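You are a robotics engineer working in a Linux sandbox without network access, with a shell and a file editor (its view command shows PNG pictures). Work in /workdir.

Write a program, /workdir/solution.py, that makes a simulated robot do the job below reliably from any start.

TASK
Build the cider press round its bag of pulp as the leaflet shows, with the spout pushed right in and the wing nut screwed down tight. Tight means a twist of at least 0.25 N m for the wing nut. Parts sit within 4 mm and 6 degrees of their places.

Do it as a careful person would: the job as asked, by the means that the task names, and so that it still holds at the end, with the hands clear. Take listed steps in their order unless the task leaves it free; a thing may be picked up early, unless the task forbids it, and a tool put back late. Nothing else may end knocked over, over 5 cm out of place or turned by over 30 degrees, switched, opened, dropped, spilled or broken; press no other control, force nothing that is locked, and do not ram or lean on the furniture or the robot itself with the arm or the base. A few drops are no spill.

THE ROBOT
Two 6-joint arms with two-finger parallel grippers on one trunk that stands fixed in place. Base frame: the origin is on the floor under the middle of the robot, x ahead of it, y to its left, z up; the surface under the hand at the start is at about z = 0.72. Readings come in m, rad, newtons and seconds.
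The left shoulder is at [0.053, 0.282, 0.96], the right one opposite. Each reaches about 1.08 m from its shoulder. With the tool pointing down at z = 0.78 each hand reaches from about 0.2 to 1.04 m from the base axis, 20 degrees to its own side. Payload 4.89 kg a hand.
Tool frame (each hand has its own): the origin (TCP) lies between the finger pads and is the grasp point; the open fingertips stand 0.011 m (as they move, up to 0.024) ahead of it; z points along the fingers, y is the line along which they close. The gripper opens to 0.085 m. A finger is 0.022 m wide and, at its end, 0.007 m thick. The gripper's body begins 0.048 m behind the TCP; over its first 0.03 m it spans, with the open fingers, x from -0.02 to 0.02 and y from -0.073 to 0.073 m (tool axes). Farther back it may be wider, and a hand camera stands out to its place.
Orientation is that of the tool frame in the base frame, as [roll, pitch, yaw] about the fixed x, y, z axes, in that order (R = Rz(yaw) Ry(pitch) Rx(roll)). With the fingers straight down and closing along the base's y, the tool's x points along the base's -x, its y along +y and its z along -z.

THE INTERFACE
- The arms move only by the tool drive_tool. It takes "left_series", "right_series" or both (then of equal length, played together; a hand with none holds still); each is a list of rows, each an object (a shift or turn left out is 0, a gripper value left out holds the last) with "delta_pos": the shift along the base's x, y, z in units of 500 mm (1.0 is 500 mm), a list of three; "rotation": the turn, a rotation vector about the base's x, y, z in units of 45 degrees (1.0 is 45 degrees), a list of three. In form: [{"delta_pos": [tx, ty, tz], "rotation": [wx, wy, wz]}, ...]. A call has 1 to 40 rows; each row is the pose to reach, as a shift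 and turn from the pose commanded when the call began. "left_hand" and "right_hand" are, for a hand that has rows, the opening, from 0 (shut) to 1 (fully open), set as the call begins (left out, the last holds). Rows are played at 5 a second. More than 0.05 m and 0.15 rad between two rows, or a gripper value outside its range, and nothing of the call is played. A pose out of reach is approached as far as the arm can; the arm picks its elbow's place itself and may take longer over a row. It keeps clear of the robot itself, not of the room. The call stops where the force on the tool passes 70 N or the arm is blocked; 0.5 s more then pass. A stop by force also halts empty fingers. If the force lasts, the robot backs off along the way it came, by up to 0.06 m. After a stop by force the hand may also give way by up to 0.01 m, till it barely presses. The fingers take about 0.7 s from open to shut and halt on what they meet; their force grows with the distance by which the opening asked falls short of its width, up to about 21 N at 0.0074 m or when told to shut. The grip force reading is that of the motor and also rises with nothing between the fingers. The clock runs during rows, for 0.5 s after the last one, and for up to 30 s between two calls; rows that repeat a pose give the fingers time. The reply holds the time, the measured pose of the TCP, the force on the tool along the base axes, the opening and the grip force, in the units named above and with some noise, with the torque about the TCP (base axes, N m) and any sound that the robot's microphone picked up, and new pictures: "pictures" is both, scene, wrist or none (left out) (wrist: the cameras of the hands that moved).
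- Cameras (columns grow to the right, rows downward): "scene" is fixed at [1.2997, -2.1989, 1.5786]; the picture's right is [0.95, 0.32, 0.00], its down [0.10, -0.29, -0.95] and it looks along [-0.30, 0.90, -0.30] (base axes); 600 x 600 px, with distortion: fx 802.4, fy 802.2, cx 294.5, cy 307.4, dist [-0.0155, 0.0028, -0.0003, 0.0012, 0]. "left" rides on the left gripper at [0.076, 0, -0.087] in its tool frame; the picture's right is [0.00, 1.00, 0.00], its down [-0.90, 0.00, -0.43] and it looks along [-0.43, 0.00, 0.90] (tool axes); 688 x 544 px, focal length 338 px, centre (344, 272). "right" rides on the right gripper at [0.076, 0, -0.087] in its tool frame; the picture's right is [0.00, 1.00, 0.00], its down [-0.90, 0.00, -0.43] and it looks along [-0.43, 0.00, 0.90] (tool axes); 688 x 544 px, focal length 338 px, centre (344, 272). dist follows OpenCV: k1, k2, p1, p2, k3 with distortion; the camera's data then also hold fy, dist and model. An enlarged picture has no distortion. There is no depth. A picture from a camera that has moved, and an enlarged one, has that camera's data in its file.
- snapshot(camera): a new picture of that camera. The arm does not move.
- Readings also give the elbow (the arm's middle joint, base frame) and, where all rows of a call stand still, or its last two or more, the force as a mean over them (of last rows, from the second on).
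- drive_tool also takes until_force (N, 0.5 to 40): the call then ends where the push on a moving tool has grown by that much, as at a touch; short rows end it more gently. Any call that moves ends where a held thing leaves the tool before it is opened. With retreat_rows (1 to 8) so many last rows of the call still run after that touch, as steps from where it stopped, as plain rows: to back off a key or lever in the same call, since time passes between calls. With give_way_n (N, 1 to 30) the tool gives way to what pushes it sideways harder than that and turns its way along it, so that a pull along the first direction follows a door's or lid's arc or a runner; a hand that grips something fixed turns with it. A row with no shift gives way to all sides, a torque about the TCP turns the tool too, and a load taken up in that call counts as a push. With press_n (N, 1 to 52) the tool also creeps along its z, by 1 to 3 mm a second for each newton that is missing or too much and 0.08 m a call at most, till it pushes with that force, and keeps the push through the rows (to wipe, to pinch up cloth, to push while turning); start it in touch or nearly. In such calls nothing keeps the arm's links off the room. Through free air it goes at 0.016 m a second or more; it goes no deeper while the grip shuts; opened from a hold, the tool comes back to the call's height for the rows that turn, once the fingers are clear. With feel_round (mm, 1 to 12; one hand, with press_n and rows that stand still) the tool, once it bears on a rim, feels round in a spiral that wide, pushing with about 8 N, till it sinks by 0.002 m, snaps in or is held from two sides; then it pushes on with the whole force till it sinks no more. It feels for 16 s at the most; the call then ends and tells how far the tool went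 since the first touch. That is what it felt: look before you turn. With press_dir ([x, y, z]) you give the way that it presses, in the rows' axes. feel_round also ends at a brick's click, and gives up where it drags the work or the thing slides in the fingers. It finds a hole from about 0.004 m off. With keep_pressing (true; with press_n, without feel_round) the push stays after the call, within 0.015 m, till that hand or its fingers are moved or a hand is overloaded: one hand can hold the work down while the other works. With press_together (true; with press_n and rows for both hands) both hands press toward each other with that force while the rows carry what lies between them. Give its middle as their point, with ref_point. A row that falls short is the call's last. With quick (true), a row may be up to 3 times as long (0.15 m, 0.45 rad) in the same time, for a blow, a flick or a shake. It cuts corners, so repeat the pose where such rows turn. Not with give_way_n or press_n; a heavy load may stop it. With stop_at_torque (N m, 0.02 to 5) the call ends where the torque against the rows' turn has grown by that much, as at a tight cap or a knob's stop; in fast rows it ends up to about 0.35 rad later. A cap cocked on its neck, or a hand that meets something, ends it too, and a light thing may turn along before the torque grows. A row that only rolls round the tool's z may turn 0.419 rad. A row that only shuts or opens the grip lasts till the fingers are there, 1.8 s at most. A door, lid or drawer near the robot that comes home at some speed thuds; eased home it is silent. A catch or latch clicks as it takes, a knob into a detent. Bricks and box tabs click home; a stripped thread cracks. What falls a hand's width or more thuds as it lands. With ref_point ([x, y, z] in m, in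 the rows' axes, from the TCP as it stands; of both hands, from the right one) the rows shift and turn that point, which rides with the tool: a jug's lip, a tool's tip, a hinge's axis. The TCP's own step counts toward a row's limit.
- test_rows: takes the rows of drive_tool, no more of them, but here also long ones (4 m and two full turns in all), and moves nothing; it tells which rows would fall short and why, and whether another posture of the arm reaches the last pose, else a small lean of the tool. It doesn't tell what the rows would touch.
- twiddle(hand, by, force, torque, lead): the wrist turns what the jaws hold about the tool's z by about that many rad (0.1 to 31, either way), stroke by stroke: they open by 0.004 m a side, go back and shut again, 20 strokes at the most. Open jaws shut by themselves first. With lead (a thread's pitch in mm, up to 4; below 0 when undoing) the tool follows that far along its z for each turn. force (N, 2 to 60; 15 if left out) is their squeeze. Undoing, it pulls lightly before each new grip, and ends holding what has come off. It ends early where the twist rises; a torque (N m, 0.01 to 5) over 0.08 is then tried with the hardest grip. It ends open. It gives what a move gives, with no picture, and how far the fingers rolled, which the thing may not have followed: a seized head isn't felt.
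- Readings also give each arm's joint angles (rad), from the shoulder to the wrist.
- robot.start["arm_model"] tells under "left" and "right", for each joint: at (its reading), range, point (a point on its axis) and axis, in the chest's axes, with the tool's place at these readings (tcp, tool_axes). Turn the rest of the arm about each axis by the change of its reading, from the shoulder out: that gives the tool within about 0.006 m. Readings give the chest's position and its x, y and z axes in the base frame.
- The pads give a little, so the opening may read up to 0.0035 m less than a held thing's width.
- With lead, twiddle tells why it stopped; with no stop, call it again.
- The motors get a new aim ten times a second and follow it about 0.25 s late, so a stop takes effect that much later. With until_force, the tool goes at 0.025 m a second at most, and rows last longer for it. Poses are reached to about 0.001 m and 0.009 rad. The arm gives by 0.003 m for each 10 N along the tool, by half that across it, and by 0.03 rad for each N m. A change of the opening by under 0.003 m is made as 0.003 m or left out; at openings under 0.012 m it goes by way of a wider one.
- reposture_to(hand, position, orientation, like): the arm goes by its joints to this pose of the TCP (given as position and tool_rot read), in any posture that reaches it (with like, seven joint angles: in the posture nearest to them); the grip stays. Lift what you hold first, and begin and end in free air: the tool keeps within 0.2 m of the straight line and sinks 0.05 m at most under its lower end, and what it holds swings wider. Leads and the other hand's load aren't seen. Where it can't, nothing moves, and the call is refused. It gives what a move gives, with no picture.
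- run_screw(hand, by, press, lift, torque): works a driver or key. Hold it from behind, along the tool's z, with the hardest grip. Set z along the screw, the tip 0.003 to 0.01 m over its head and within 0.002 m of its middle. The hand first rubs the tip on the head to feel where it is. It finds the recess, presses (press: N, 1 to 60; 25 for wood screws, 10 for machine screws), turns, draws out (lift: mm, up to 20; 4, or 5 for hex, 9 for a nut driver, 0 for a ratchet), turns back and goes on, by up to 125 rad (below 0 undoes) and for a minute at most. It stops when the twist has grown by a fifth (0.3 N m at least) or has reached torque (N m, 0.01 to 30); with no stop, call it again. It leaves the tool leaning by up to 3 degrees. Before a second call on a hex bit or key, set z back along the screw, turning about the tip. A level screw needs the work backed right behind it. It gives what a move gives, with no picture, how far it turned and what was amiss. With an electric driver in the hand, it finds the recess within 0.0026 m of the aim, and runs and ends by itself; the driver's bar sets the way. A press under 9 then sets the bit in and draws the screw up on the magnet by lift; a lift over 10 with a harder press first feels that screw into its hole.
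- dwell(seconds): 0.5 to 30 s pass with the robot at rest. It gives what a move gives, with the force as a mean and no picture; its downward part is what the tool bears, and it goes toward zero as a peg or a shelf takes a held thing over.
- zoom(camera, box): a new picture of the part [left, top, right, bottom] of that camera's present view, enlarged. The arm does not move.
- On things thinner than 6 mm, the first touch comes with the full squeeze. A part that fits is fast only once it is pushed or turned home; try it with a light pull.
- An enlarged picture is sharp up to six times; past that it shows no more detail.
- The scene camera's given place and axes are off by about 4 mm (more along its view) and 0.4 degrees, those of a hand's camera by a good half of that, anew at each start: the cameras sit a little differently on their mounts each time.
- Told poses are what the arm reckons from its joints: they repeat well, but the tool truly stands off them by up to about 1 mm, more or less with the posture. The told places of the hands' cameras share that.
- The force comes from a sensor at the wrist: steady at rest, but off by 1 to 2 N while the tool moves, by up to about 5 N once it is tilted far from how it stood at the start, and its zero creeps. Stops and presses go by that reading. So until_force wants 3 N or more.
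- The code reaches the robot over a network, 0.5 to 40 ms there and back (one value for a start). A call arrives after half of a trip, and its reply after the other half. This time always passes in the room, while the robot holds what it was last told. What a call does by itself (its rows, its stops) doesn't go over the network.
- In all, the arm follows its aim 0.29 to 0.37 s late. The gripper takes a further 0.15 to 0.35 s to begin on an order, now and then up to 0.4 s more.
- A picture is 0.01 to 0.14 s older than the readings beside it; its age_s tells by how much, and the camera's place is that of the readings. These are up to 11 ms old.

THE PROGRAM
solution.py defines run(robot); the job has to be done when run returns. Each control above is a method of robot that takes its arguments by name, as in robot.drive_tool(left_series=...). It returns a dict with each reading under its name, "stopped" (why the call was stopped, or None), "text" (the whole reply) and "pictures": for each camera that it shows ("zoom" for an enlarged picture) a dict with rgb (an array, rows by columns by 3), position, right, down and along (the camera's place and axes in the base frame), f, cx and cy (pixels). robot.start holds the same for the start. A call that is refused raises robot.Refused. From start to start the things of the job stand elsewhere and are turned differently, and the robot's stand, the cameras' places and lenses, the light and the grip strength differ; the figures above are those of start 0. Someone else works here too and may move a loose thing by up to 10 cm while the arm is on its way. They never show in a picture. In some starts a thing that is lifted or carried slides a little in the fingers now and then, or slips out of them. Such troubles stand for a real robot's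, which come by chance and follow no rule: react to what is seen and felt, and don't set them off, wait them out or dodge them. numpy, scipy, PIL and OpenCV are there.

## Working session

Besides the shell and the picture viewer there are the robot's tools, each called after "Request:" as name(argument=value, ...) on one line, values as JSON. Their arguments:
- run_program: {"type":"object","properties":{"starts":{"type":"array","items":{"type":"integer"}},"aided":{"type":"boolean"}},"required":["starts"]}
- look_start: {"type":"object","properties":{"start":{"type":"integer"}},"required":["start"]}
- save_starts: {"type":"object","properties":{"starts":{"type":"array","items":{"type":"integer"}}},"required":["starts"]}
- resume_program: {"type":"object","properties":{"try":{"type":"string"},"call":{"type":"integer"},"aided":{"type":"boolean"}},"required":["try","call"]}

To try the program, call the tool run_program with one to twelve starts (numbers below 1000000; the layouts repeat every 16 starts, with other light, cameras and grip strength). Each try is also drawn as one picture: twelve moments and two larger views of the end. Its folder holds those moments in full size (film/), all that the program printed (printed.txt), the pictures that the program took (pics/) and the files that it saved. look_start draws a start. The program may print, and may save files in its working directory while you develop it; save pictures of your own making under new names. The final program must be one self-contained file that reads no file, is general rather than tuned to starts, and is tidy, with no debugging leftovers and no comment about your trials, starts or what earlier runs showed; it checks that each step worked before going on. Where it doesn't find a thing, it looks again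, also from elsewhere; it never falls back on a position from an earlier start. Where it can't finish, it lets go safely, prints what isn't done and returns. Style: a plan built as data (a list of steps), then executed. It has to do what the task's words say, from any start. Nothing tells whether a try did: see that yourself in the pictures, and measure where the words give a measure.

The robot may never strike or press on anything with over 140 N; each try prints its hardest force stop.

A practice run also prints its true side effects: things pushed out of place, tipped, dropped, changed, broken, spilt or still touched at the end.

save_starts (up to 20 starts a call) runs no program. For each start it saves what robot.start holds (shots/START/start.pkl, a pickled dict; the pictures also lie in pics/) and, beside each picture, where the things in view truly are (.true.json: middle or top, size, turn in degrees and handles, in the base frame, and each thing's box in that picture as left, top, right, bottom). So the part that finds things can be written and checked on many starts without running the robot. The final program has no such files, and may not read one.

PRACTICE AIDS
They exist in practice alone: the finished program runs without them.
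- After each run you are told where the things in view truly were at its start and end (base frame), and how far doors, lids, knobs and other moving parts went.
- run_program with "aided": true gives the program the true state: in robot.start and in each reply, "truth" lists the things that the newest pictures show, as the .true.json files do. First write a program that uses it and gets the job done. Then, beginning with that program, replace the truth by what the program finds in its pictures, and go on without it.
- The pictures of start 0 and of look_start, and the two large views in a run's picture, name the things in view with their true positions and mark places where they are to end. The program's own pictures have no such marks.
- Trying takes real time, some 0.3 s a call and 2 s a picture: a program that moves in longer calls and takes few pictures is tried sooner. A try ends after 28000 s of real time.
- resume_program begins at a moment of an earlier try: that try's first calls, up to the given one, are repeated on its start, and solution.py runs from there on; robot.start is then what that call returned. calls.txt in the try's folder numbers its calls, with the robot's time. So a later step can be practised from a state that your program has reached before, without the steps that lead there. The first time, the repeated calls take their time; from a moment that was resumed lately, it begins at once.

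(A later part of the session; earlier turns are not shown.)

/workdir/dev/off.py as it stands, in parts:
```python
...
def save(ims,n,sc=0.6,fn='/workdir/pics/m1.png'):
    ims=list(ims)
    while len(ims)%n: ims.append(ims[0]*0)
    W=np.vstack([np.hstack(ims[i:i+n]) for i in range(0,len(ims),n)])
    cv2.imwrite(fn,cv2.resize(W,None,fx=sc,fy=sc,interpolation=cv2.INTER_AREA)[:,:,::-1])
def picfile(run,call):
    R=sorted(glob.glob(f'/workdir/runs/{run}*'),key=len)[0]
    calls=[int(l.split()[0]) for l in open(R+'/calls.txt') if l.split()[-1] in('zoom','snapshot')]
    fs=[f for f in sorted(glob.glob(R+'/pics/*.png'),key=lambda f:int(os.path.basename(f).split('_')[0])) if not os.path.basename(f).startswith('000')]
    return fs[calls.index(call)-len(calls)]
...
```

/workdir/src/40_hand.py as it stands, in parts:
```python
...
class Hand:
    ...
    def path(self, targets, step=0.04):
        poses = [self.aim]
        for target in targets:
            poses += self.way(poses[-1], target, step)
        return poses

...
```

Request:
run_program(starts=[17,8,15,5])

```text
start 17: the program ran to its end; ended at 7 s after 3 calls; force stops 0; side effects: none; picture: runs/017_start17/film.png
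truly, at the start (base frame, m): press pan middle [0.577, -0.145, 0.84], turned 75.0 degrees; oak stave middle [0.494, -0.528, 0.79], turned 163.0 degrees; oak stave middle [0.51, -0.472, 0.79], turned 163.0 degrees; oak stave middle [0.527, -0.416, 0.79], turned 163.0 degrees; oak stave middle [0.544, -0.361, 0.79], turned 163.0 degrees; oak stave middle [0.448, -0.484, 0.79], turned 163.0 degrees; oak stave middle [0.465, -0.428, 0.79], turned 163.0 degrees; oak stave middle [0.482, -0.373, 0.79], turned 163.0 degrees; oak stave middle [0.57, 0.107, 0.79], turned -152.0 degrees; oak stave middle [0.543, 0.158, 0.79], turned -152.0 degrees; oak stave middle [0.515, 0.209, 0.79], turned -152.0 degrees; oak stave middle [0.488, 0.26, 0.79], turned -152.0 degrees; oak stave middle [0.507, 0.106, 0.79], turned -152.0 degrees; oak stave middle [0.48, 0.157, 0.79], turned -152.0 degrees; oak stave middle [0.452, 0.209, 0.79], turned -152.0 degrees; basket hoop middle [0.687, -0.582, 0.741], turned 9.0 degrees
truly, at the end (base frame, m): press pan middle [0.577, -0.145, 0.84], turned 75.0 degrees; oak stave middle [0.494, -0.528, 0.79], turned 163.0 degrees; oak stave middle [0.51, -0.472, 0.79], turned 163.0 degrees; oak stave middle [0.527, -0.416, 0.79], turned 163.0 degrees; oak stave middle [0.544, -0.361, 0.79], turned 163.0 degrees; oak stave middle [0.448, -0.484, 0.79], turned 163.0 degrees; oak stave middle [0.465, -0.428, 0.79], turned 163.0 degrees; oak stave middle [0.482, -0.373, 0.79], turned 163.0 degrees; oak stave middle [0.57, 0.107, 0.79], turned -152.0 degrees; oak stave middle [0.543, 0.158, 0.79], turned -152.0 degrees; oak stave middle [0.515, 0.209, 0.79], turned -152.0 degrees; oak stave middle [0.488, 0.26, 0.79], turned -152.0 degrees; oak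 stave middle [0.507, 0.106, 0.79], turned -152.0 degrees; oak stave middle [0.48, 0.157, 0.79], turned -152.0 degrees; oak stave middle [0.452, 0.209, 0.79], turned -152.0 degrees; basket hoop middle [0.687, -0.582, 0.741], turned 9.0 degrees
ALL DONE

start 8: the program ran to its end; ended at 7 s after 3 calls; force stops 0; side effects: none; picture: runs/017_start8/film.png
truly, at the start (base frame, m): press pan middle [0.533, -0.129, 0.84], turned 102.0 degrees; oak stave middle [0.518, -0.501, 0.79], turned 163.0 degrees; oak stave middle [0.536, -0.445, 0.79], turned 163.0 degrees; oak stave middle [0.553, -0.39, 0.79], turned 163.0 degrees; oak stave middle [0.57, -0.335, 0.79], turned 163.0 degrees; oak stave middle [0.474, -0.456, 0.79], turned 163.0 degrees; oak stave middle [0.491, -0.401, 0.79], turned 163.0 degrees; oak stave middle [0.508, -0.346, 0.79], turned 163.0 degrees; oak stave middle [0.556, 0.092, 0.79], turned -151.0 degrees; oak stave middle [0.528, 0.143, 0.79], turned -151.0 degrees; oak stave middle [0.5, 0.194, 0.79], turned -151.0 degrees; oak stave middle [0.472, 0.245, 0.79], turned -151.0 degrees; oak stave middle [0.493, 0.09, 0.79], turned -151.0 degrees; oak stave middle [0.465, 0.141, 0.79], turned -151.0 degrees; oak stave middle [0.437, 0.192, 0.79], turned -151.0 degrees; basket hoop middle [0.715, -0.465, 0.741], turned 3.0 degrees
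truly, at the end (base frame, m): press pan middle [0.533, -0.129, 0.84], turned 102.0 degrees; oak stave middle [0.518, -0.501, 0.79], turned 163.0 degrees; oak stave middle [0.536, -0.445, 0.79], turned 163.0 degrees; oak stave middle [0.553, -0.39, 0.79], turned 163.0 degrees; oak stave middle [0.57, -0.335, 0.79], turned 163.0 degrees; oak stave middle [0.474, -0.456, 0.79], turned 163.0 degrees; oak stave middle [0.491, -0.401, 0.79], turned 163.0 degrees; oak stave middle [0.508, -0.346, 0.79], turned 163.0 degrees; oak stave middle [0.556, 0.092, 0.79], turned -151.0 degrees; oak stave middle [0.528, 0.143, 0.79], turned -151.0 degrees; oak stave middle [0.5, 0.194, 0.79], turned -151.0 degrees; oak stave middle [0.472, 0.245, 0.79], turned -151.0 degrees; oak stave middle [0.493, 0.09, 0.79], turned -151.0 degrees; oak stave middle [0.465, 0.141, 0.79], turned -151.0 degrees; oak stave middle [0.437, 0.192, 0.79], turned -151.0 degrees; basket hoop middle [0.715, -0.465, 0.741], turned 3.0 degrees
ALL DONE

start 15: the program ran to its end; ended at 7 s after 3 calls; force stops 0; side effects: none; picture: runs/017_start15/film.png
truly, at the start (base frame, m): press pan middle [0.684, -0.173, 0.84], turned 2.0 degrees; oak stave middle [0.742, -0.529, 0.79], turned 179.0 degrees; oak stave middle [0.743, -0.471, 0.79], turned 179.0 degrees; oak stave middle [0.744, -0.413, 0.79], turned 179.0 degrees; oak stave middle [0.745, -0.355, 0.79], turned 179.0 degrees; oak stave middle [0.687, -0.499, 0.79], turned 179.0 degrees; oak stave middle [0.688, -0.441, 0.79], turned 179.0 degrees; oak stave middle [0.689, -0.383, 0.79], turned 179.0 degrees; oak stave middle [0.607, 0.055, 0.79], turned -176.0 degrees; oak stave middle [0.603, 0.113, 0.79], turned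 -176.0 degrees; oak stave middle [0.599, 0.171, 0.79], turned -176.0 degrees; oak stave middle [0.594, 0.228, 0.79], turned -176.0 degrees; oak stave middle [0.549, 0.08, 0.79], turned -176.0 degrees; oak stave middle [0.545, 0.137, 0.79], turned -176.0 degrees; oak stave middle [0.541, 0.195, 0.79], turned -176.0 degrees; basket hoop middle [0.89, -0.596, 0.741], turned 19.0 degrees
truly, at the end (base frame, m): press pan middle [0.684, -0.173, 0.84], turned 2.0 degrees; oak stave middle [0.742, -0.529, 0.79], turned 179.0 degrees; oak stave middle [0.743, -0.471, 0.79], turned 179.0 degrees; oak stave middle [0.744, -0.413, 0.79], turned 179.0 degrees; oak stave middle [0.745, -0.355, 0.79], turned 179.0 degrees; oak stave middle [0.687, -0.499, 0.79], turned 179.0 degrees; oak stave middle [0.688, -0.441, 0.79], turned 179.0 degrees; oak stave middle [0.689, -0.383, 0.79], turned 179.0 degrees; oak stave middle [0.607, 0.055, 0.79], turned -176.0 degrees; oak stave middle [0.603, 0.113, 0.79], turned -176.0 degrees; oak stave middle [0.599, 0.171, 0.79], turned -176.0 degrees; oak stave middle [0.594, 0.228, 0.79], turned -176.0 degrees; oak stave middle [0.549, 0.08, 0.79], turned -176.0 degrees; oak stave middle [0.545, 0.137, 0.79], turned -176.0 degrees; oak stave middle [0.541, 0.195, 0.79], turned -176.0 degrees; basket hoop middle [0.89, -0.596, 0.741], turned 19.0 degrees
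ALL DONE

start 5: the program ran to its end; ended at 7 s after 3 calls; force stops 0; side effects: none; picture: runs/017_start5/film.png
truly, at the start (base frame, m): press pan middle [0.496, -0.193, 0.84], turned -87.0 degrees; oak stave middle [0.548, -0.58, 0.79], turned 176.0 degrees; oak stave middle [0.552, -0.523, 0.79], turned 176.0 degrees; oak stave middle [0.557, -0.465, 0.79], turned 176.0 degrees; oak stave middle [0.561, -0.407, 0.79], turned 176.0 degrees; oak stave middle [0.494, -0.547, 0.79], turned 176.0 degrees; oak stave middle [0.498, -0.489, 0.79], turned 176.0 degrees; oak stave middle [0.503, -0.431, 0.79], turned 176.0 degrees; oak stave middle [0.531, 0.075, 0.79], turned -174.0 degrees; oak stave middle [0.525, 0.133, 0.79], turned -174.0 degrees; oak stave middle [0.519, 0.19, 0.79], turned -174.0 degrees; oak stave middle [0.514, 0.248, 0.79], turned -174.0 degrees; oak stave middle [0.472, 0.098, 0.79], turned -174.0 degrees; oak stave middle [0.467, 0.156, 0.79], turned -174.0 degrees; oak stave middle [0.461, 0.214, 0.79], turned -174.0 degrees; basket hoop middle [0.723, -0.549, 0.741], turned -134.0 degrees
truly, at the end (base frame, m): press pan middle [0.496, -0.193, 0.84], turned -87.0 degrees; oak stave middle [0.548, -0.58, 0.79], turned 176.0 degrees; oak stave middle [0.552, -0.523, 0.79], turned 176.0 degrees; oak stave middle [0.557, -0.465, 0.79], turned 176.0 degrees; oak stave middle [0.561, -0.407, 0.79], turned 176.0 degrees; oak stave middle [0.494, -0.547, 0.79], turned 176.0 degrees; oak stave middle [0.498, -0.489, 0.79], turned 176.0 degrees; oak stave middle [0.503, -0.431, 0.79], turned 176.0 degrees; oak stave middle [0.531, 0.075, 0.79], turned -174.0 degrees; oak stave middle [0.525, 0.133, 0.79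], turned -174.0 degrees; oak stave middle [0.519, 0.19, 0.79], turned -174.0 degrees; oak stave middle [0.514, 0.248, 0.79], turned -174.0 degrees; oak stave middle [0.472, 0.098, 0.79], turned -174.0 degrees; oak stave middle [0.467, 0.156, 0.79], turned -174.0 degrees; oak stave middle [0.461, 0.214, 0.79], turned -174.0 degrees; basket hoop middle [0.723, -0.549, 0.741], turned -134.0 degrees
ALL DONE
```

```bash
cd /workdir && ls runs | tail -4 && python - <<'E'
import sys; sys.path.insert(0,'/workdir/dev')
from off import *
save([cv2.imread(picfile(r.split('/')[-1],2))[:,:,::-1] for r in sorted(glob.glob('/workdir/runs/017*'))],2,1.0)
E
```

```text
017_start15
017_start17
017_start5
017_start8Traceback (most recent call last):
  File "<stdin>", line 3, in <module>
  File "/workdir/dev/off.py", line 26, in picfile
    return fs[calls.index(call)-len(calls)]
              ~~~~~~~~~~~^^^^^^
ValueError: 2 is not in list
```

```bash
cd /workdir && ls && wc -l src/*.py dev/*.py && ls runs | tail -20
```

```text
dev
pics
runs
shots
solution.py
src
start0
    89 src/10_geometry.py
   132 src/20_shapes.py
   182 src/30_vision.py
   210 src/40_hand.py
   118 src/45_kinds.py
   189 src/50_bench.py
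   190 src/60_handling.py
   374 src/70_job.py
    43 dev/base0.py
    10 dev/build.py
    29 dev/devtop.py
    30 dev/e1.py
    23 dev/e2.py
    20 dev/e3.py
    28 dev/e4.py
    27 dev/e5.py
    11 dev/ed.py
    83 dev/fuzz.py
    11 dev/k1.py
    14 dev/lay.py
    96 dev/meas.py
     8 dev/mont.py
     9 dev/o1.py
    35 dev/o2.py
    21 dev/o3.py
    33 dev/off.py
    13 dev/offjob.py
   266 dev/p1.py
    27 dev/p2.py
   148 dev/p3.py
   132 dev/p4.py
    14 dev/r1.py
    42 dev/r2.py
     6 dev/resume.py
     9 dev/show.py
     9 dev/sum.py
    10 dev/t1.py
    29 dev/t2.py
    39 dev/t3.py
    11 dev/t4.py
    37 dev/t5.py
    18 dev/v1.py
    11 dev/v1b.py
    28 dev/v2.py
    40 dev/x1.py
     1 dev/x2.py
     5 dev/x3.py
  2910 total
003_start0
004_start3
005_start0
006_start0
007_start0
009_start0
010_start0
011_start0
012_start0
013_start0
014_start0
015_start0
016_start1
016_start15
016_start2
016_start3
017_start15
017_start17
017_start5
017_start8
```

```bash
cd /workdir && cat src/10_geometry.py src/20_shapes.py
```

```text
"""Build the cider press round its bag of pulp, in the order of the leaflet.

Parts are found by fitting their outlines to pictures from the hand cameras. Each part is measured
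again in the fingers, set in place under a force guard and checked before the next step begins.
Poses are 4 x 4 matrices and lengths are in metres. A part's frame has its origin under its middle.
"""
from collections import namedtuple
from dataclasses import dataclass
from itertools import product
from typing import Optional, Sequence

import cv2
import numpy as np
from numpy.linalg import inv, norm
from scipy.optimize import least_squares, linear_sum_assignment
from scipy.spatial.distance import cdist
from scipy.spatial.transform import Rotation


class Setback(Exception):
    """A step went wrong in a way that another attempt may put right."""


# ---------------------------------------------------------------------------------------------
# Poses
# ---------------------------------------------------------------------------------------------

def pose_of(rotation, position):
    pose = np.eye(4)
    pose[:3, :3], pose[:3, 3] = rotation, position
    return pose


def shift(x=0.0, y=0.0, z=0.0):
    return pose_of(np.eye(3), (x, y, z))


def turn(x=0.0, y=0.0, z=0.0):
    return twist([0, 0, 0, x, y, z])


def twist(step):
    """The pose, or poses, of a shift and a rotation vector given as six numbers."""
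    step = np.asarray(step, float)
    poses = np.zeros(step.shape[:-1] + (4, 4))
    poses[..., :3, :3] = Rotation.from_rotvec(step[..., 3:]).as_matrix()
    poses[..., :3, 3], poses[..., 3, 3] = step[..., :3], 1
    return poses


def difference(target, origin):
    """The shift and the rotation vector, along the base axes, that lead from origin to target."""
    rotation = Rotation.from_matrix(target[:3, :3] @ origin[:3, :3].T)
    return np.concatenate([target[:3, 3] - origin[:3, 3], rotation.as_rotvec()])


def displaced(origin, step):
    return pose_of(twist(step)[:3, :3] @ origin[:3, :3], origin[:3, 3] + step[:3])


def apply(pose, points):
    return points @ np.swapaxes(pose[..., :3, :3], -1, -2) + pose[..., None, :3, 3]


def heading(pose):
    return np.arctan2(pose[1, 0], pose[0, 0])


def lean(pose):
    return np.arccos(np.clip(pose[2, 2], -1, 1))


def wrapped(angle):
    return (angle + np.pi) % (2 * np.pi) - np.pi


def grid(*axes):
    """All combinations of the given values, one to a row."""
    return np.stack(np.meshgrid(*axes, indexing='ij'), -1).reshape(-1, len(axes))


def span(half, step):
    count = int(round(half / step))
    return np.arange(-count, count + 1) * step


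DOWN = np.diag([-1.0, 1.0, -1.0, 1.0])


# ---------------------------------------------------------------------------------------------
# The parts
# ---------------------------------------------------------------------------------------------

NOMINAL_TABLE = 0.72
RIM_RADIUS, RIM_HEIGHT = 0.115, 0.070
SPINDLE_HEIGHT, BAG_HEIGHT = 0.241, 0.150
POCKET_COUNT, POCKET_RADIUS, POCKET_FLOOR = 14, 0.075, 0.050
SOCKET_MOUTH, SOCKET_DEPTH, SOCKET_WIDTH = 0.141, 0.0273, 0.035
STAVE_THICKNESS, STAVE_WIDTH, STAVE_LENGTH = 0.010, 0.027, 0.128
SPOUT_LENGTH, SPOUT_WIDTH, SPOUT_HEIGHT = 0.066, 0.024, 0.0138
SPOUT_FLOOR = 0.0514
HOOP_HEIGHT, TAB_RADIUS, TAB_TOP = 0.019, 0.0815, 0.043
RACK_HEIGHT, RACK_FLOOR = 0.0275, 0.006
RACK_SLOTS = ([(0.028, y) for y in (-0.087, -0.029, 0.029, 0.087)]
              + [(-0.028, y) for y in (-0.058, 0.0, 0.058)])

# Hue from, hue to (degrees), least and most saturation, with the table taken as grey.
GREEN = (115, 195, 0.08, 1.0)
RED = (-25, 10, 0.30, 1.0)
COPPER = (4, 52, 0.22, 1.0)
BROWN = (10, 35, 0.20, 1.0)
WOOD = (20, 66, 0.10, 1.0)
BRASS = (36, 100, 0.10, 1.0)
STEEL = (-60, 300, 0.0, 0.22)

# An outline has a row for each point on an edge: its place, the direction onto the face that the
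# edge bounds, the edge's own direction, and 1 where that face is the brighter side (0: either).
# Faces are points that have the part's colour, and points around a loose part do not.
Shape = namedtuple('Shape', 'outline faces colour around', defaults=[None])


def circle(radius, height, count, hole=False, start=0.0, end=2 * np.pi):
    angles = np.linspace(start, end, count, endpoint=False)
    out = np.c_[np.cos(angles), np.sin(angles), np.zeros(count)]
    return np.c_[out * radius + (0, 0, height), out if hole else -out, np.cross(out, (0, 0, 1)),
                 np.full(count, float(hole))]


def line(start, end, count, bright=0, facing=(0, 0, 1)):
    """An edge with its face on the left, as seen from the side that the face looks to."""
    start, end = np.array(start, float), np.array(end, float)
    along = (end - start) / norm(end - start)
    points = start + np.linspace(0.12, 0.88, count)[:, None] * (end - start)
    return np.c_[points, np.tile([*np.cross(facing, along), *along, bright], (count, 1))]


def rectangle(size_x, size_y, height, counts, hole=False, bright=0):
    corners = [(x * size_x / 2, y * size_y / 2, height) for x, y in ((-1, -1), (1, -1), (1, 1), (-1, 1))]
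    sides = [(corners[k], corners[(k + 1) % 4]) for k in range(4)]
    return np.vstack([line(*(side[::-1] if hole else side), counts[k % 2], bright or hole)
                      for k, side in enumerate(sides)])


def placed(pose, outline):
    rotation = pose[:3, :3].T
    return np.c_[apply(pose, outline[:, :3]), outline[:, 3:6] @ rotation, outline[:, 6:9] @ rotation,
                 outline[:, 9]]


def with_opposite(outline):
    return np.vstack([outline, placed(turn(z=np.pi), outline)])


def with_mirrored(outline):
    return np.vstack([outline, outline * (1, -1, 1, 1, -1, 1, 1, -1, 1, 1)])


def dots(radius, height, count=8):
    return circle(radius, height, count)[:, :3]


def pocket(number):
    """Where a stave stands in the pan; pockets count anticlockwise from the socket."""
    return turn(z=(number + 0.5) * 2 * np.pi / POCKET_COUNT) @ shift(POCKET_RADIUS, 0, POCKET_FLOOR)


def ring_shape(radius, hole, height, colour):
    return Shape(np.vstack([circle(radius, height, 48), circle(hole, height, 32, hole=True)]),
                 dots((radius + hole) / 2, height), colour, dots(radius + 0.014, height / 2, 12))


RIM = Shape(np.vstack([circle(0.1149, RIM_HEIGHT, 60, start=0.2, end=6.1), circle(0.1107, RIM_HEIGHT, 60, True)]),
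            dots(0.105, RIM_HEIGHT - 0.008, 12), GREEN)
SOCKET = np.vstack([with_mirrored(line((0.116, -0.0175, RIM_HEIGHT), (0.14, -0.0175, RIM_HEIGHT), 10)),
                    line((0.14, -0.0175, RIM_HEIGHT), (0.14, 0.0175, RIM_HEIGHT), 10)])
POCKETS = np.vstack([placed(pocket(k), rectangle(0.013, 0.030, RIM_HEIGHT - POCKET_FLOOR, (3, 4), hole=True))
                     for k in range(POCKET_COUNT)])
PAN = Shape(np.vstack([RIM.outline, SOCKET, POCKETS]), grid([0.122, 0.134], [-0.011, 0.011], [RIM_HEIGHT]), GREEN)

STAVE_TOP = Shape(np.vstack([rectangle(0.007, 0.024, STAVE_LENGTH, (4, 10)),
                             rectangle(STAVE_THICKNESS, STAVE_WIDTH, STAVE_LENGTH - 0.0015, (4, 10))]),
                  grid([0.0], [-0.008, 0.0, 0.008], [STAVE_LENGTH]), WOOD)
HELD_STAVE = STAVE_TOP._replace(outline=np.vstack([
    STAVE_TOP.outline, line((-0.005, -0.0135, 0.0015), (0.005, -0.0135, 0.0015), 8, facing=(0, -1, 0)),
    line((0.005, -0.0125, 0.0), (0.005, -0.0125, 0.1), 10, facing=(0, -1, 0)),
    line((-0.005, -0.0125, 0.1), (-0.005, -0.0125, 0.0), 10, facing=(0, -1, 0))]))
RACK = Shape(rectangle(0.096, 0.2293, RACK_HEIGHT, (14, 26)),
             grid([-0.041, 0.0, 0.041], [-0.107, -0.04, 0.04, 0.107], [RACK_HEIGHT]), WOOD,
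             np.vstack([grid([-0.062, 0.062], [-0.1, 0.1], [0.02]), grid([-0.04, 0.0, 0.04], [-0.128, 0.128], [0.02])]))

SPOUT = Shape(np.vstack([
    with_mirrored(line((-0.017, -0.012, SPOUT_HEIGHT), (0.031, -0.012, SPOUT_HEIGHT), 16)),
    with_mirrored(line((0.031, -0.0095, SPOUT_HEIGHT), (-0.017, -0.0095, SPOUT_HEIGHT), 12)),
    with_mirrored(line((-0.017, -0.0095, SPOUT_HEIGHT), (-0.017, -0.012, SPOUT_HEIGHT), 3, bright=1)),
    with_mirrored(line((-0.033, -0.012, 0.004), (-0.017, -0.012, SPOUT_HEIGHT), 5)),
    line((-0.033, 0.0095, 0.0027), (-0.033, -0.0095, 0.0027), 8),
    line((0.033, -0.0085, 0.0025), (0.033, 0.0085, 0.0025), 8)]),
    grid([-0.028, -0.01, 0.01, 0.028], [-0.006, 0.006], [0.007]), COPPER,
    np.vstack([grid([-0.025, 0.0, 0.025], [-0.022, 0.022], [0.007]), grid([-0.043, 0.043], [-0.008, 0.008], [0.005])]))
SPOUT_END = Shape(SPOUT.outline[SPOUT.outline[:, 0] < -0.005], SPOUT.faces[SPOUT.faces[:, 0] < 0], COPPER)

BAND = Shape(np.vstack([circle(0.0859, HOOP_HEIGHT, 80), circle(0.0722, HOOP_HEIGHT, 80, hole=True)]),
             dots(0.079, HOOP_HEIGHT, 12), STEEL)
TABS = Shape(with_opposite(placed(shift(TAB_RADIUS), np.vstack([
    rectangle(0.0033, 0.026, TAB_TOP - 0.0005, (2, 8)),
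    with_mirrored(line((0, 0.013, HOOP_HEIGHT), (0, 0.013, TAB_TOP), 10, facing=(1, 0, 0)))]))),
    BAND.faces, STEEL)
HOOP = Shape(np.vstack([BAND.outline, TABS.outline]), BAND.faces, STEEL)

PLATE_HEIGHT, BLOCK_HEIGHT, WASHER_HEIGHT, NUT_HEIGHT = 0.034, 0.026, 0.014, 0.024
PLATE = Shape(np.vstack([circle(0.0667, 0.014, 72), ring_shape(0.0231, 0.0087, PLATE_HEIGHT, WOOD).outline]),
              dots(0.055, 0.014), WOOD, dots(0.08, 0.006, 12))
BLOCK = ring_shape(0.027, 0.0102, BLOCK_HEIGHT, BROWN)
WASHER = ring_shape(0.021, 0.0099, WASHER_HEIGHT, BRASS)
HUB = ring_shape(0.018, 0.0083, NUT_HEIGHT, RED)
WINGS = Shape(with_opposite(with_mirrored(np.vstack([line((0.018, -0.0035, 0.025), (0.030, -0.0035, 0.0355), 5),
                                                     line((0.030, -0.0035, 0.0355), (0.043, -0.0035, 0.034), 5)]))),
              grid([-0.04, -0.032, -0.024, 0.024, 0.032, 0.04], [0.0], [0.03]), RED)
NUT = Shape(np.vstack([HUB.outline, WINGS.outline]), WINGS.faces, RED)
```

```bash
cd /workdir && cat src/30_vision.py
```

```text
# ---------------------------------------------------------------------------------------------
# Pictures
# ---------------------------------------------------------------------------------------------

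DIRECTIONS = 12
ON_TABLE = np.array([0.01, 0.01, 1e-5, 1e-5, 1e-5, 0.3])


def table_tint(rgb):
    """The colour cast of a camera, from a picture that is mostly table."""
    pixels = rgb[:300:4, ::4].reshape(-1, 3).astype(float)
    pixels = pixels[(pixels.min(1) > 50) & (pixels.max(1) < 245)]
    tints = pixels / pixels.mean(1, keepdims=True)
    tint = np.median(tints[np.ptp(tints, axis=1) < 0.35], axis=0)
    for _ in range(5):
        offsets = norm(tints - tint, axis=1)
        tint = np.median(tints[offsets <= np.quantile(offsets, 0.4)], axis=0)
    return tint


class Picture:
    """A picture with its camera, in which outlines can be scored and fitted."""

    def __init__(self, data, tint, correction=np.eye(4)):
        axes = Rotation.from_matrix(np.array([data['right'], data['down'], data['along']]).T)
        self.told = pose_of(axes.as_matrix(), data['position'])
        self.camera = self.told @ correction
        self.focal, self.centre = data['f'], np.array([data['cx'], data['cy']]) - 0.5
        self.image = cv2.GaussianBlur((data['rgb'] / tint).astype(np.float32), (0, 0), 0.8)
        self.size = np.array(self.image.shape[1::-1])
        self.hsv = cv2.cvtColor(self.image, cv2.COLOR_RGB2HSV)
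        self.masks, self.edge_maps = {}, {}
        self.call, self.tint = CALLS[0], tint  #DEV

    def project(self, points, camera=None):
        camera = self.camera if camera is None else camera
        local = (points - camera[:3, 3]) @ camera[:3, :3]
        return self.centre + self.focal * local[..., :2] / np.maximum(local[..., 2:], 1e-3)

    def shows(self, pixels, border=2):
        return ((pixels > border) & (pixels < self.size - 1 - border)).all(-1)

    def scale(self, pose):
        """Pixels to a metre at the place of that pose."""
        return self.focal / max((pose[:3, 3] - self.camera[:3, 3]) @ self.camera[:3, 2], 0.05)

    def lookup(self, layers, pixels, *layer):
        columns, rows = np.moveaxis(np.clip(pixels + 0.5, 0, self.size - 1).astype(np.int32), -1, 0)
        return layers[(*layer, rows, columns)] * self.shows(pixels)

    def has_colour(self, colour, points):
        if colour not in self.masks:
            hue, saturation, value = cv2.split(self.hsv)
            hue = (hue + 60) % 360 - 60
            self.masks[colour] = ((hue >= colour[0]) & (hue <= colour[1]) & (saturation >= colour[2])
                                  & (saturation <= colour[3]) & (value > (70 if colour == STEEL else 15)))
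        return self.lookup(self.masks[colour], self.project(points))

    def edge_map(self, slack):
        """For each direction, how clearly an edge runs that way within slack pixels of each pixel."""
        if slack not in self.edge_maps:
            soft = cv2.GaussianBlur(np.sqrt(self.image) * 20, (0, 0), max(0.5, min(slack / 3, 1.5)))
            gx, gy = (cv2.Sobel(soft, cv2.CV_32F, *order, scale=1 / 8) for order in ((1, 0), (0, 1)))
            xx, yy, xy = (gx * gx).mean(2), (gy * gy).mean(2), (gx * gy).mean(2)
            kernel = cv2.getStructuringElement(cv2.MORPH_ELLIPSE, (2 * slack + 1, 2 * slack + 1))
            layers = []
            for angle in np.arange(DIRECTIONS) * 2 * np.pi / DIRECTIONS:
                across = ((yy - xx) * np.cos(angle) - 2 * xy * np.sin(angle)) / (xx + yy + 9)
                layer = np.maximum(across, 0).astype(np.float32) ** 2
                layers.append(0.5 * cv2.dilate(layer, kernel) + 0.5 * np.sqrt(abs(cv2.blur(layer, kernel.shape))))
            self.edge_maps[slack] = np.array(layers)
        return self.edge_maps[slack]

    def colour_match(self, shape, poses, loose):
        match = self.has_colour(shape.colour, apply(poses, shape.faces)).mean(-1)
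        if loose and shape.around is not None:
            match *= 1 - self.has_colour(shape.colour, apply(poses, shape.around)).mean(-1)
        return match

    def scores(self, shape, poses, slack, loose=False):
        """How well the shape's colour and edges match at each pose, give or take slack metres."""
        colour = self.colour_match(shape, poses, loose)
        scores = np.zeros(len(poses))
        likely = np.flatnonzero(colour >= max(0.25, 0.6 * colour.max()))
        if len(likely):
            edges = self.edge_map(int(np.clip(slack * self.scale(poses[likely[len(likely) // 2]]), 1, 8)))
            points, ahead = shape.outline[:, :3], shape.outline[:, :3] + 1e-3 * shape.outline[:, 6:9]
            for part in np.array_split(likely, 1 + len(likely) * len(points) // 400000):
                pixels = self.project(apply(poses[part], points))
                along = self.project(apply(poses[part], ahead)) - pixels
                layer = np.round(np.arctan2(along[..., 1], along[..., 0]) * DIRECTIONS / np.pi).astype(int)
                scores[part] = self.lookup(edges, pixels, layer % DIRECTIONS).mean(1) * (0.5 + 0.5 * colour[part])
        return scores

    def best(self, shape, poses, slack):
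        return poses[self.scores(shape, poses, slack).argmax()]

    def edges(self, shape, pose, reach):
        """The outline's points that have an edge within reach metres, with its pixels and normals."""
        outline = placed(pose, shape.outline)
        points, inward = outline[:, :3], outline[:, 3:6]
        pixels = self.project(points)
        along = self.project(points + 1e-4 * outline[:, 6:9]) - pixels
        along /= norm(along, axis=1, keepdims=True) + 1e-12
        normals = along[:, ::-1] * (1, -1)
        normals *= np.sign(((self.project(points + 1e-4 * inward) - pixels) * normals).sum(1))[:, None]
        scale = self.scale(shift(*points.mean(0)))
        half = max(1.5, reach * scale)
        steps = span(half + 1, 0.5)
        samples = (pixels[:, None, None] + steps[:, None, None] * normals[:, None, None]
                   + span(2, 1.0)[:, None] * along[:, None, None]).reshape(len(points), -1, 2)
        profile = cv2.remap(self.image, samples.astype(np.float32), None, cv2.INTER_LINEAR)
        profile = profile.reshape(len(points), len(steps), -1, 3).mean(2)
        change = profile[:, 2:] - profile[:, :-2]
        strength = np.where(outline[:, 9:] > 0, change.sum(2) / np.sqrt(3), norm(change, axis=2))
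        before, here, after = strength[:, :-2], strength[:, 1:-1], strength[:, 2:]
        merit = np.sqrt(np.maximum(here, 0)) * (1 - 0.5 * (steps[2:-2] / half) ** 2)
        merit *= (here >= before) & (here > after) & (here > 4)
        pick = np.arange(len(points)), merit.argmax(1)
        bend = np.minimum(before[pick] - 2 * here[pick] + after[pick], -1e-6)
        offsets = steps[2:-2][pick[1]] + 0.5 * np.clip(0.5 * (before[pick] - after[pick]) / bend, -1, 1)
        on_face = points + inward * (offsets / scale + max(0.001, 2 / scale))[:, None]
        good = (merit[pick] > 0) & self.shows(pixels, half + 2) & self.has_colour(shape.colour, on_face)
        return shape.outline[good, :3], (pixels + offsets[:, None] * normals)[good], normals[good]

    def misfit(self, edges, pose, camera=None):
        points, pixels, normals = edges
        return ((self.project(apply(pose, points), camera) - pixels) * normals).sum(1)

    def support(self, shape, pose, tolerance=0.0004):
        """The share of the outline that lies on edges of the picture."""
        errors = self.misfit(self.edges(shape, pose, 2 * tolerance), pose)
        return (abs(errors) < max(0.7, tolerance * self.scale(pose))).sum() / len(shape.outline)

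    def fit(self, shape, guess, freedom=ON_TABLE, reaches=(0.003, 0.0015, 0.0008), frame=None, noise=0.0):
        """The pose that lays the outline on the edges; freedom is its likely error along frame's axes."""
        frame = guess if frame is None else frame
        local, step = inv(frame) @ guess, np.zeros(6)
        weight = max(1.0, noise * self.scale(guess))
        for reach in reaches:
            edges = self.edges(shape, frame @ twist(step * freedom) @ local, reach)
            softness = max(0.5, reach * self.scale(guess) / 4)

            def errors(trial):
                misfit = self.misfit(edges, frame @ twist(trial * freedom) @ local)
                return np.concatenate([softened(misfit, softness) / weight, softened(trial, 2)])

            step = least_squares(errors, step, max_nfev=15).x
        return frame @ twist(step * freedom) @ local


def softened(errors, softness):
    """Errors whose squares grow only slowly past softness, so that stray edges count little."""
    return np.sign(errors) * softness * np.sqrt(np.log1p((errors / softness) ** 2))


def turned_copies(pose, step, half=np.pi):
    return pose @ twist(grid([0], [0], [0], [0], [0], span(half, step)))


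def nearby(pose, half, step, half_turn=0.0, turn_step=1.0):
    return pose @ twist(grid(span(half, step), span(half, step), [0], [0], [0], span(half_turn, turn_step)))


def search(picture, shape, places, turn_step=None, count=3):
    """The best few poses of a shape that stands upright at any of the places, each with its merit."""
    poses = twist(np.c_[places, np.zeros_like(places)])
    if turn_step:
        poses = poses[picture.has_colour(shape.colour, places + (0, 0, shape.faces[:, 2].mean()))]
        poses = (poses[:, None] @ turned_copies(np.eye(4), turn_step)).reshape(-1, 4, 4)
    if not len(poses):
        return []
    scores, found = picture.scores(shape, poses, 0.003, loose=True), []
    while len(found) < count and scores.max() > 0.2:
        best = poses[scores.argmax()]
        scores[norm(poses[:, :2, 3] - best[:2, 3], axis=1) < 0.04] = 0
        best = picture.best(shape, nearby(best, 0.004, 0.001, turn_step or 0.0, (turn_step or 4.0) / 4), 0.001)
        best = picture.fit(shape, best, reaches=(0.002, 0.001))
        found.append((picture.scores(shape, best[None], 0.001, loose=True)[0], best))
    return found
```

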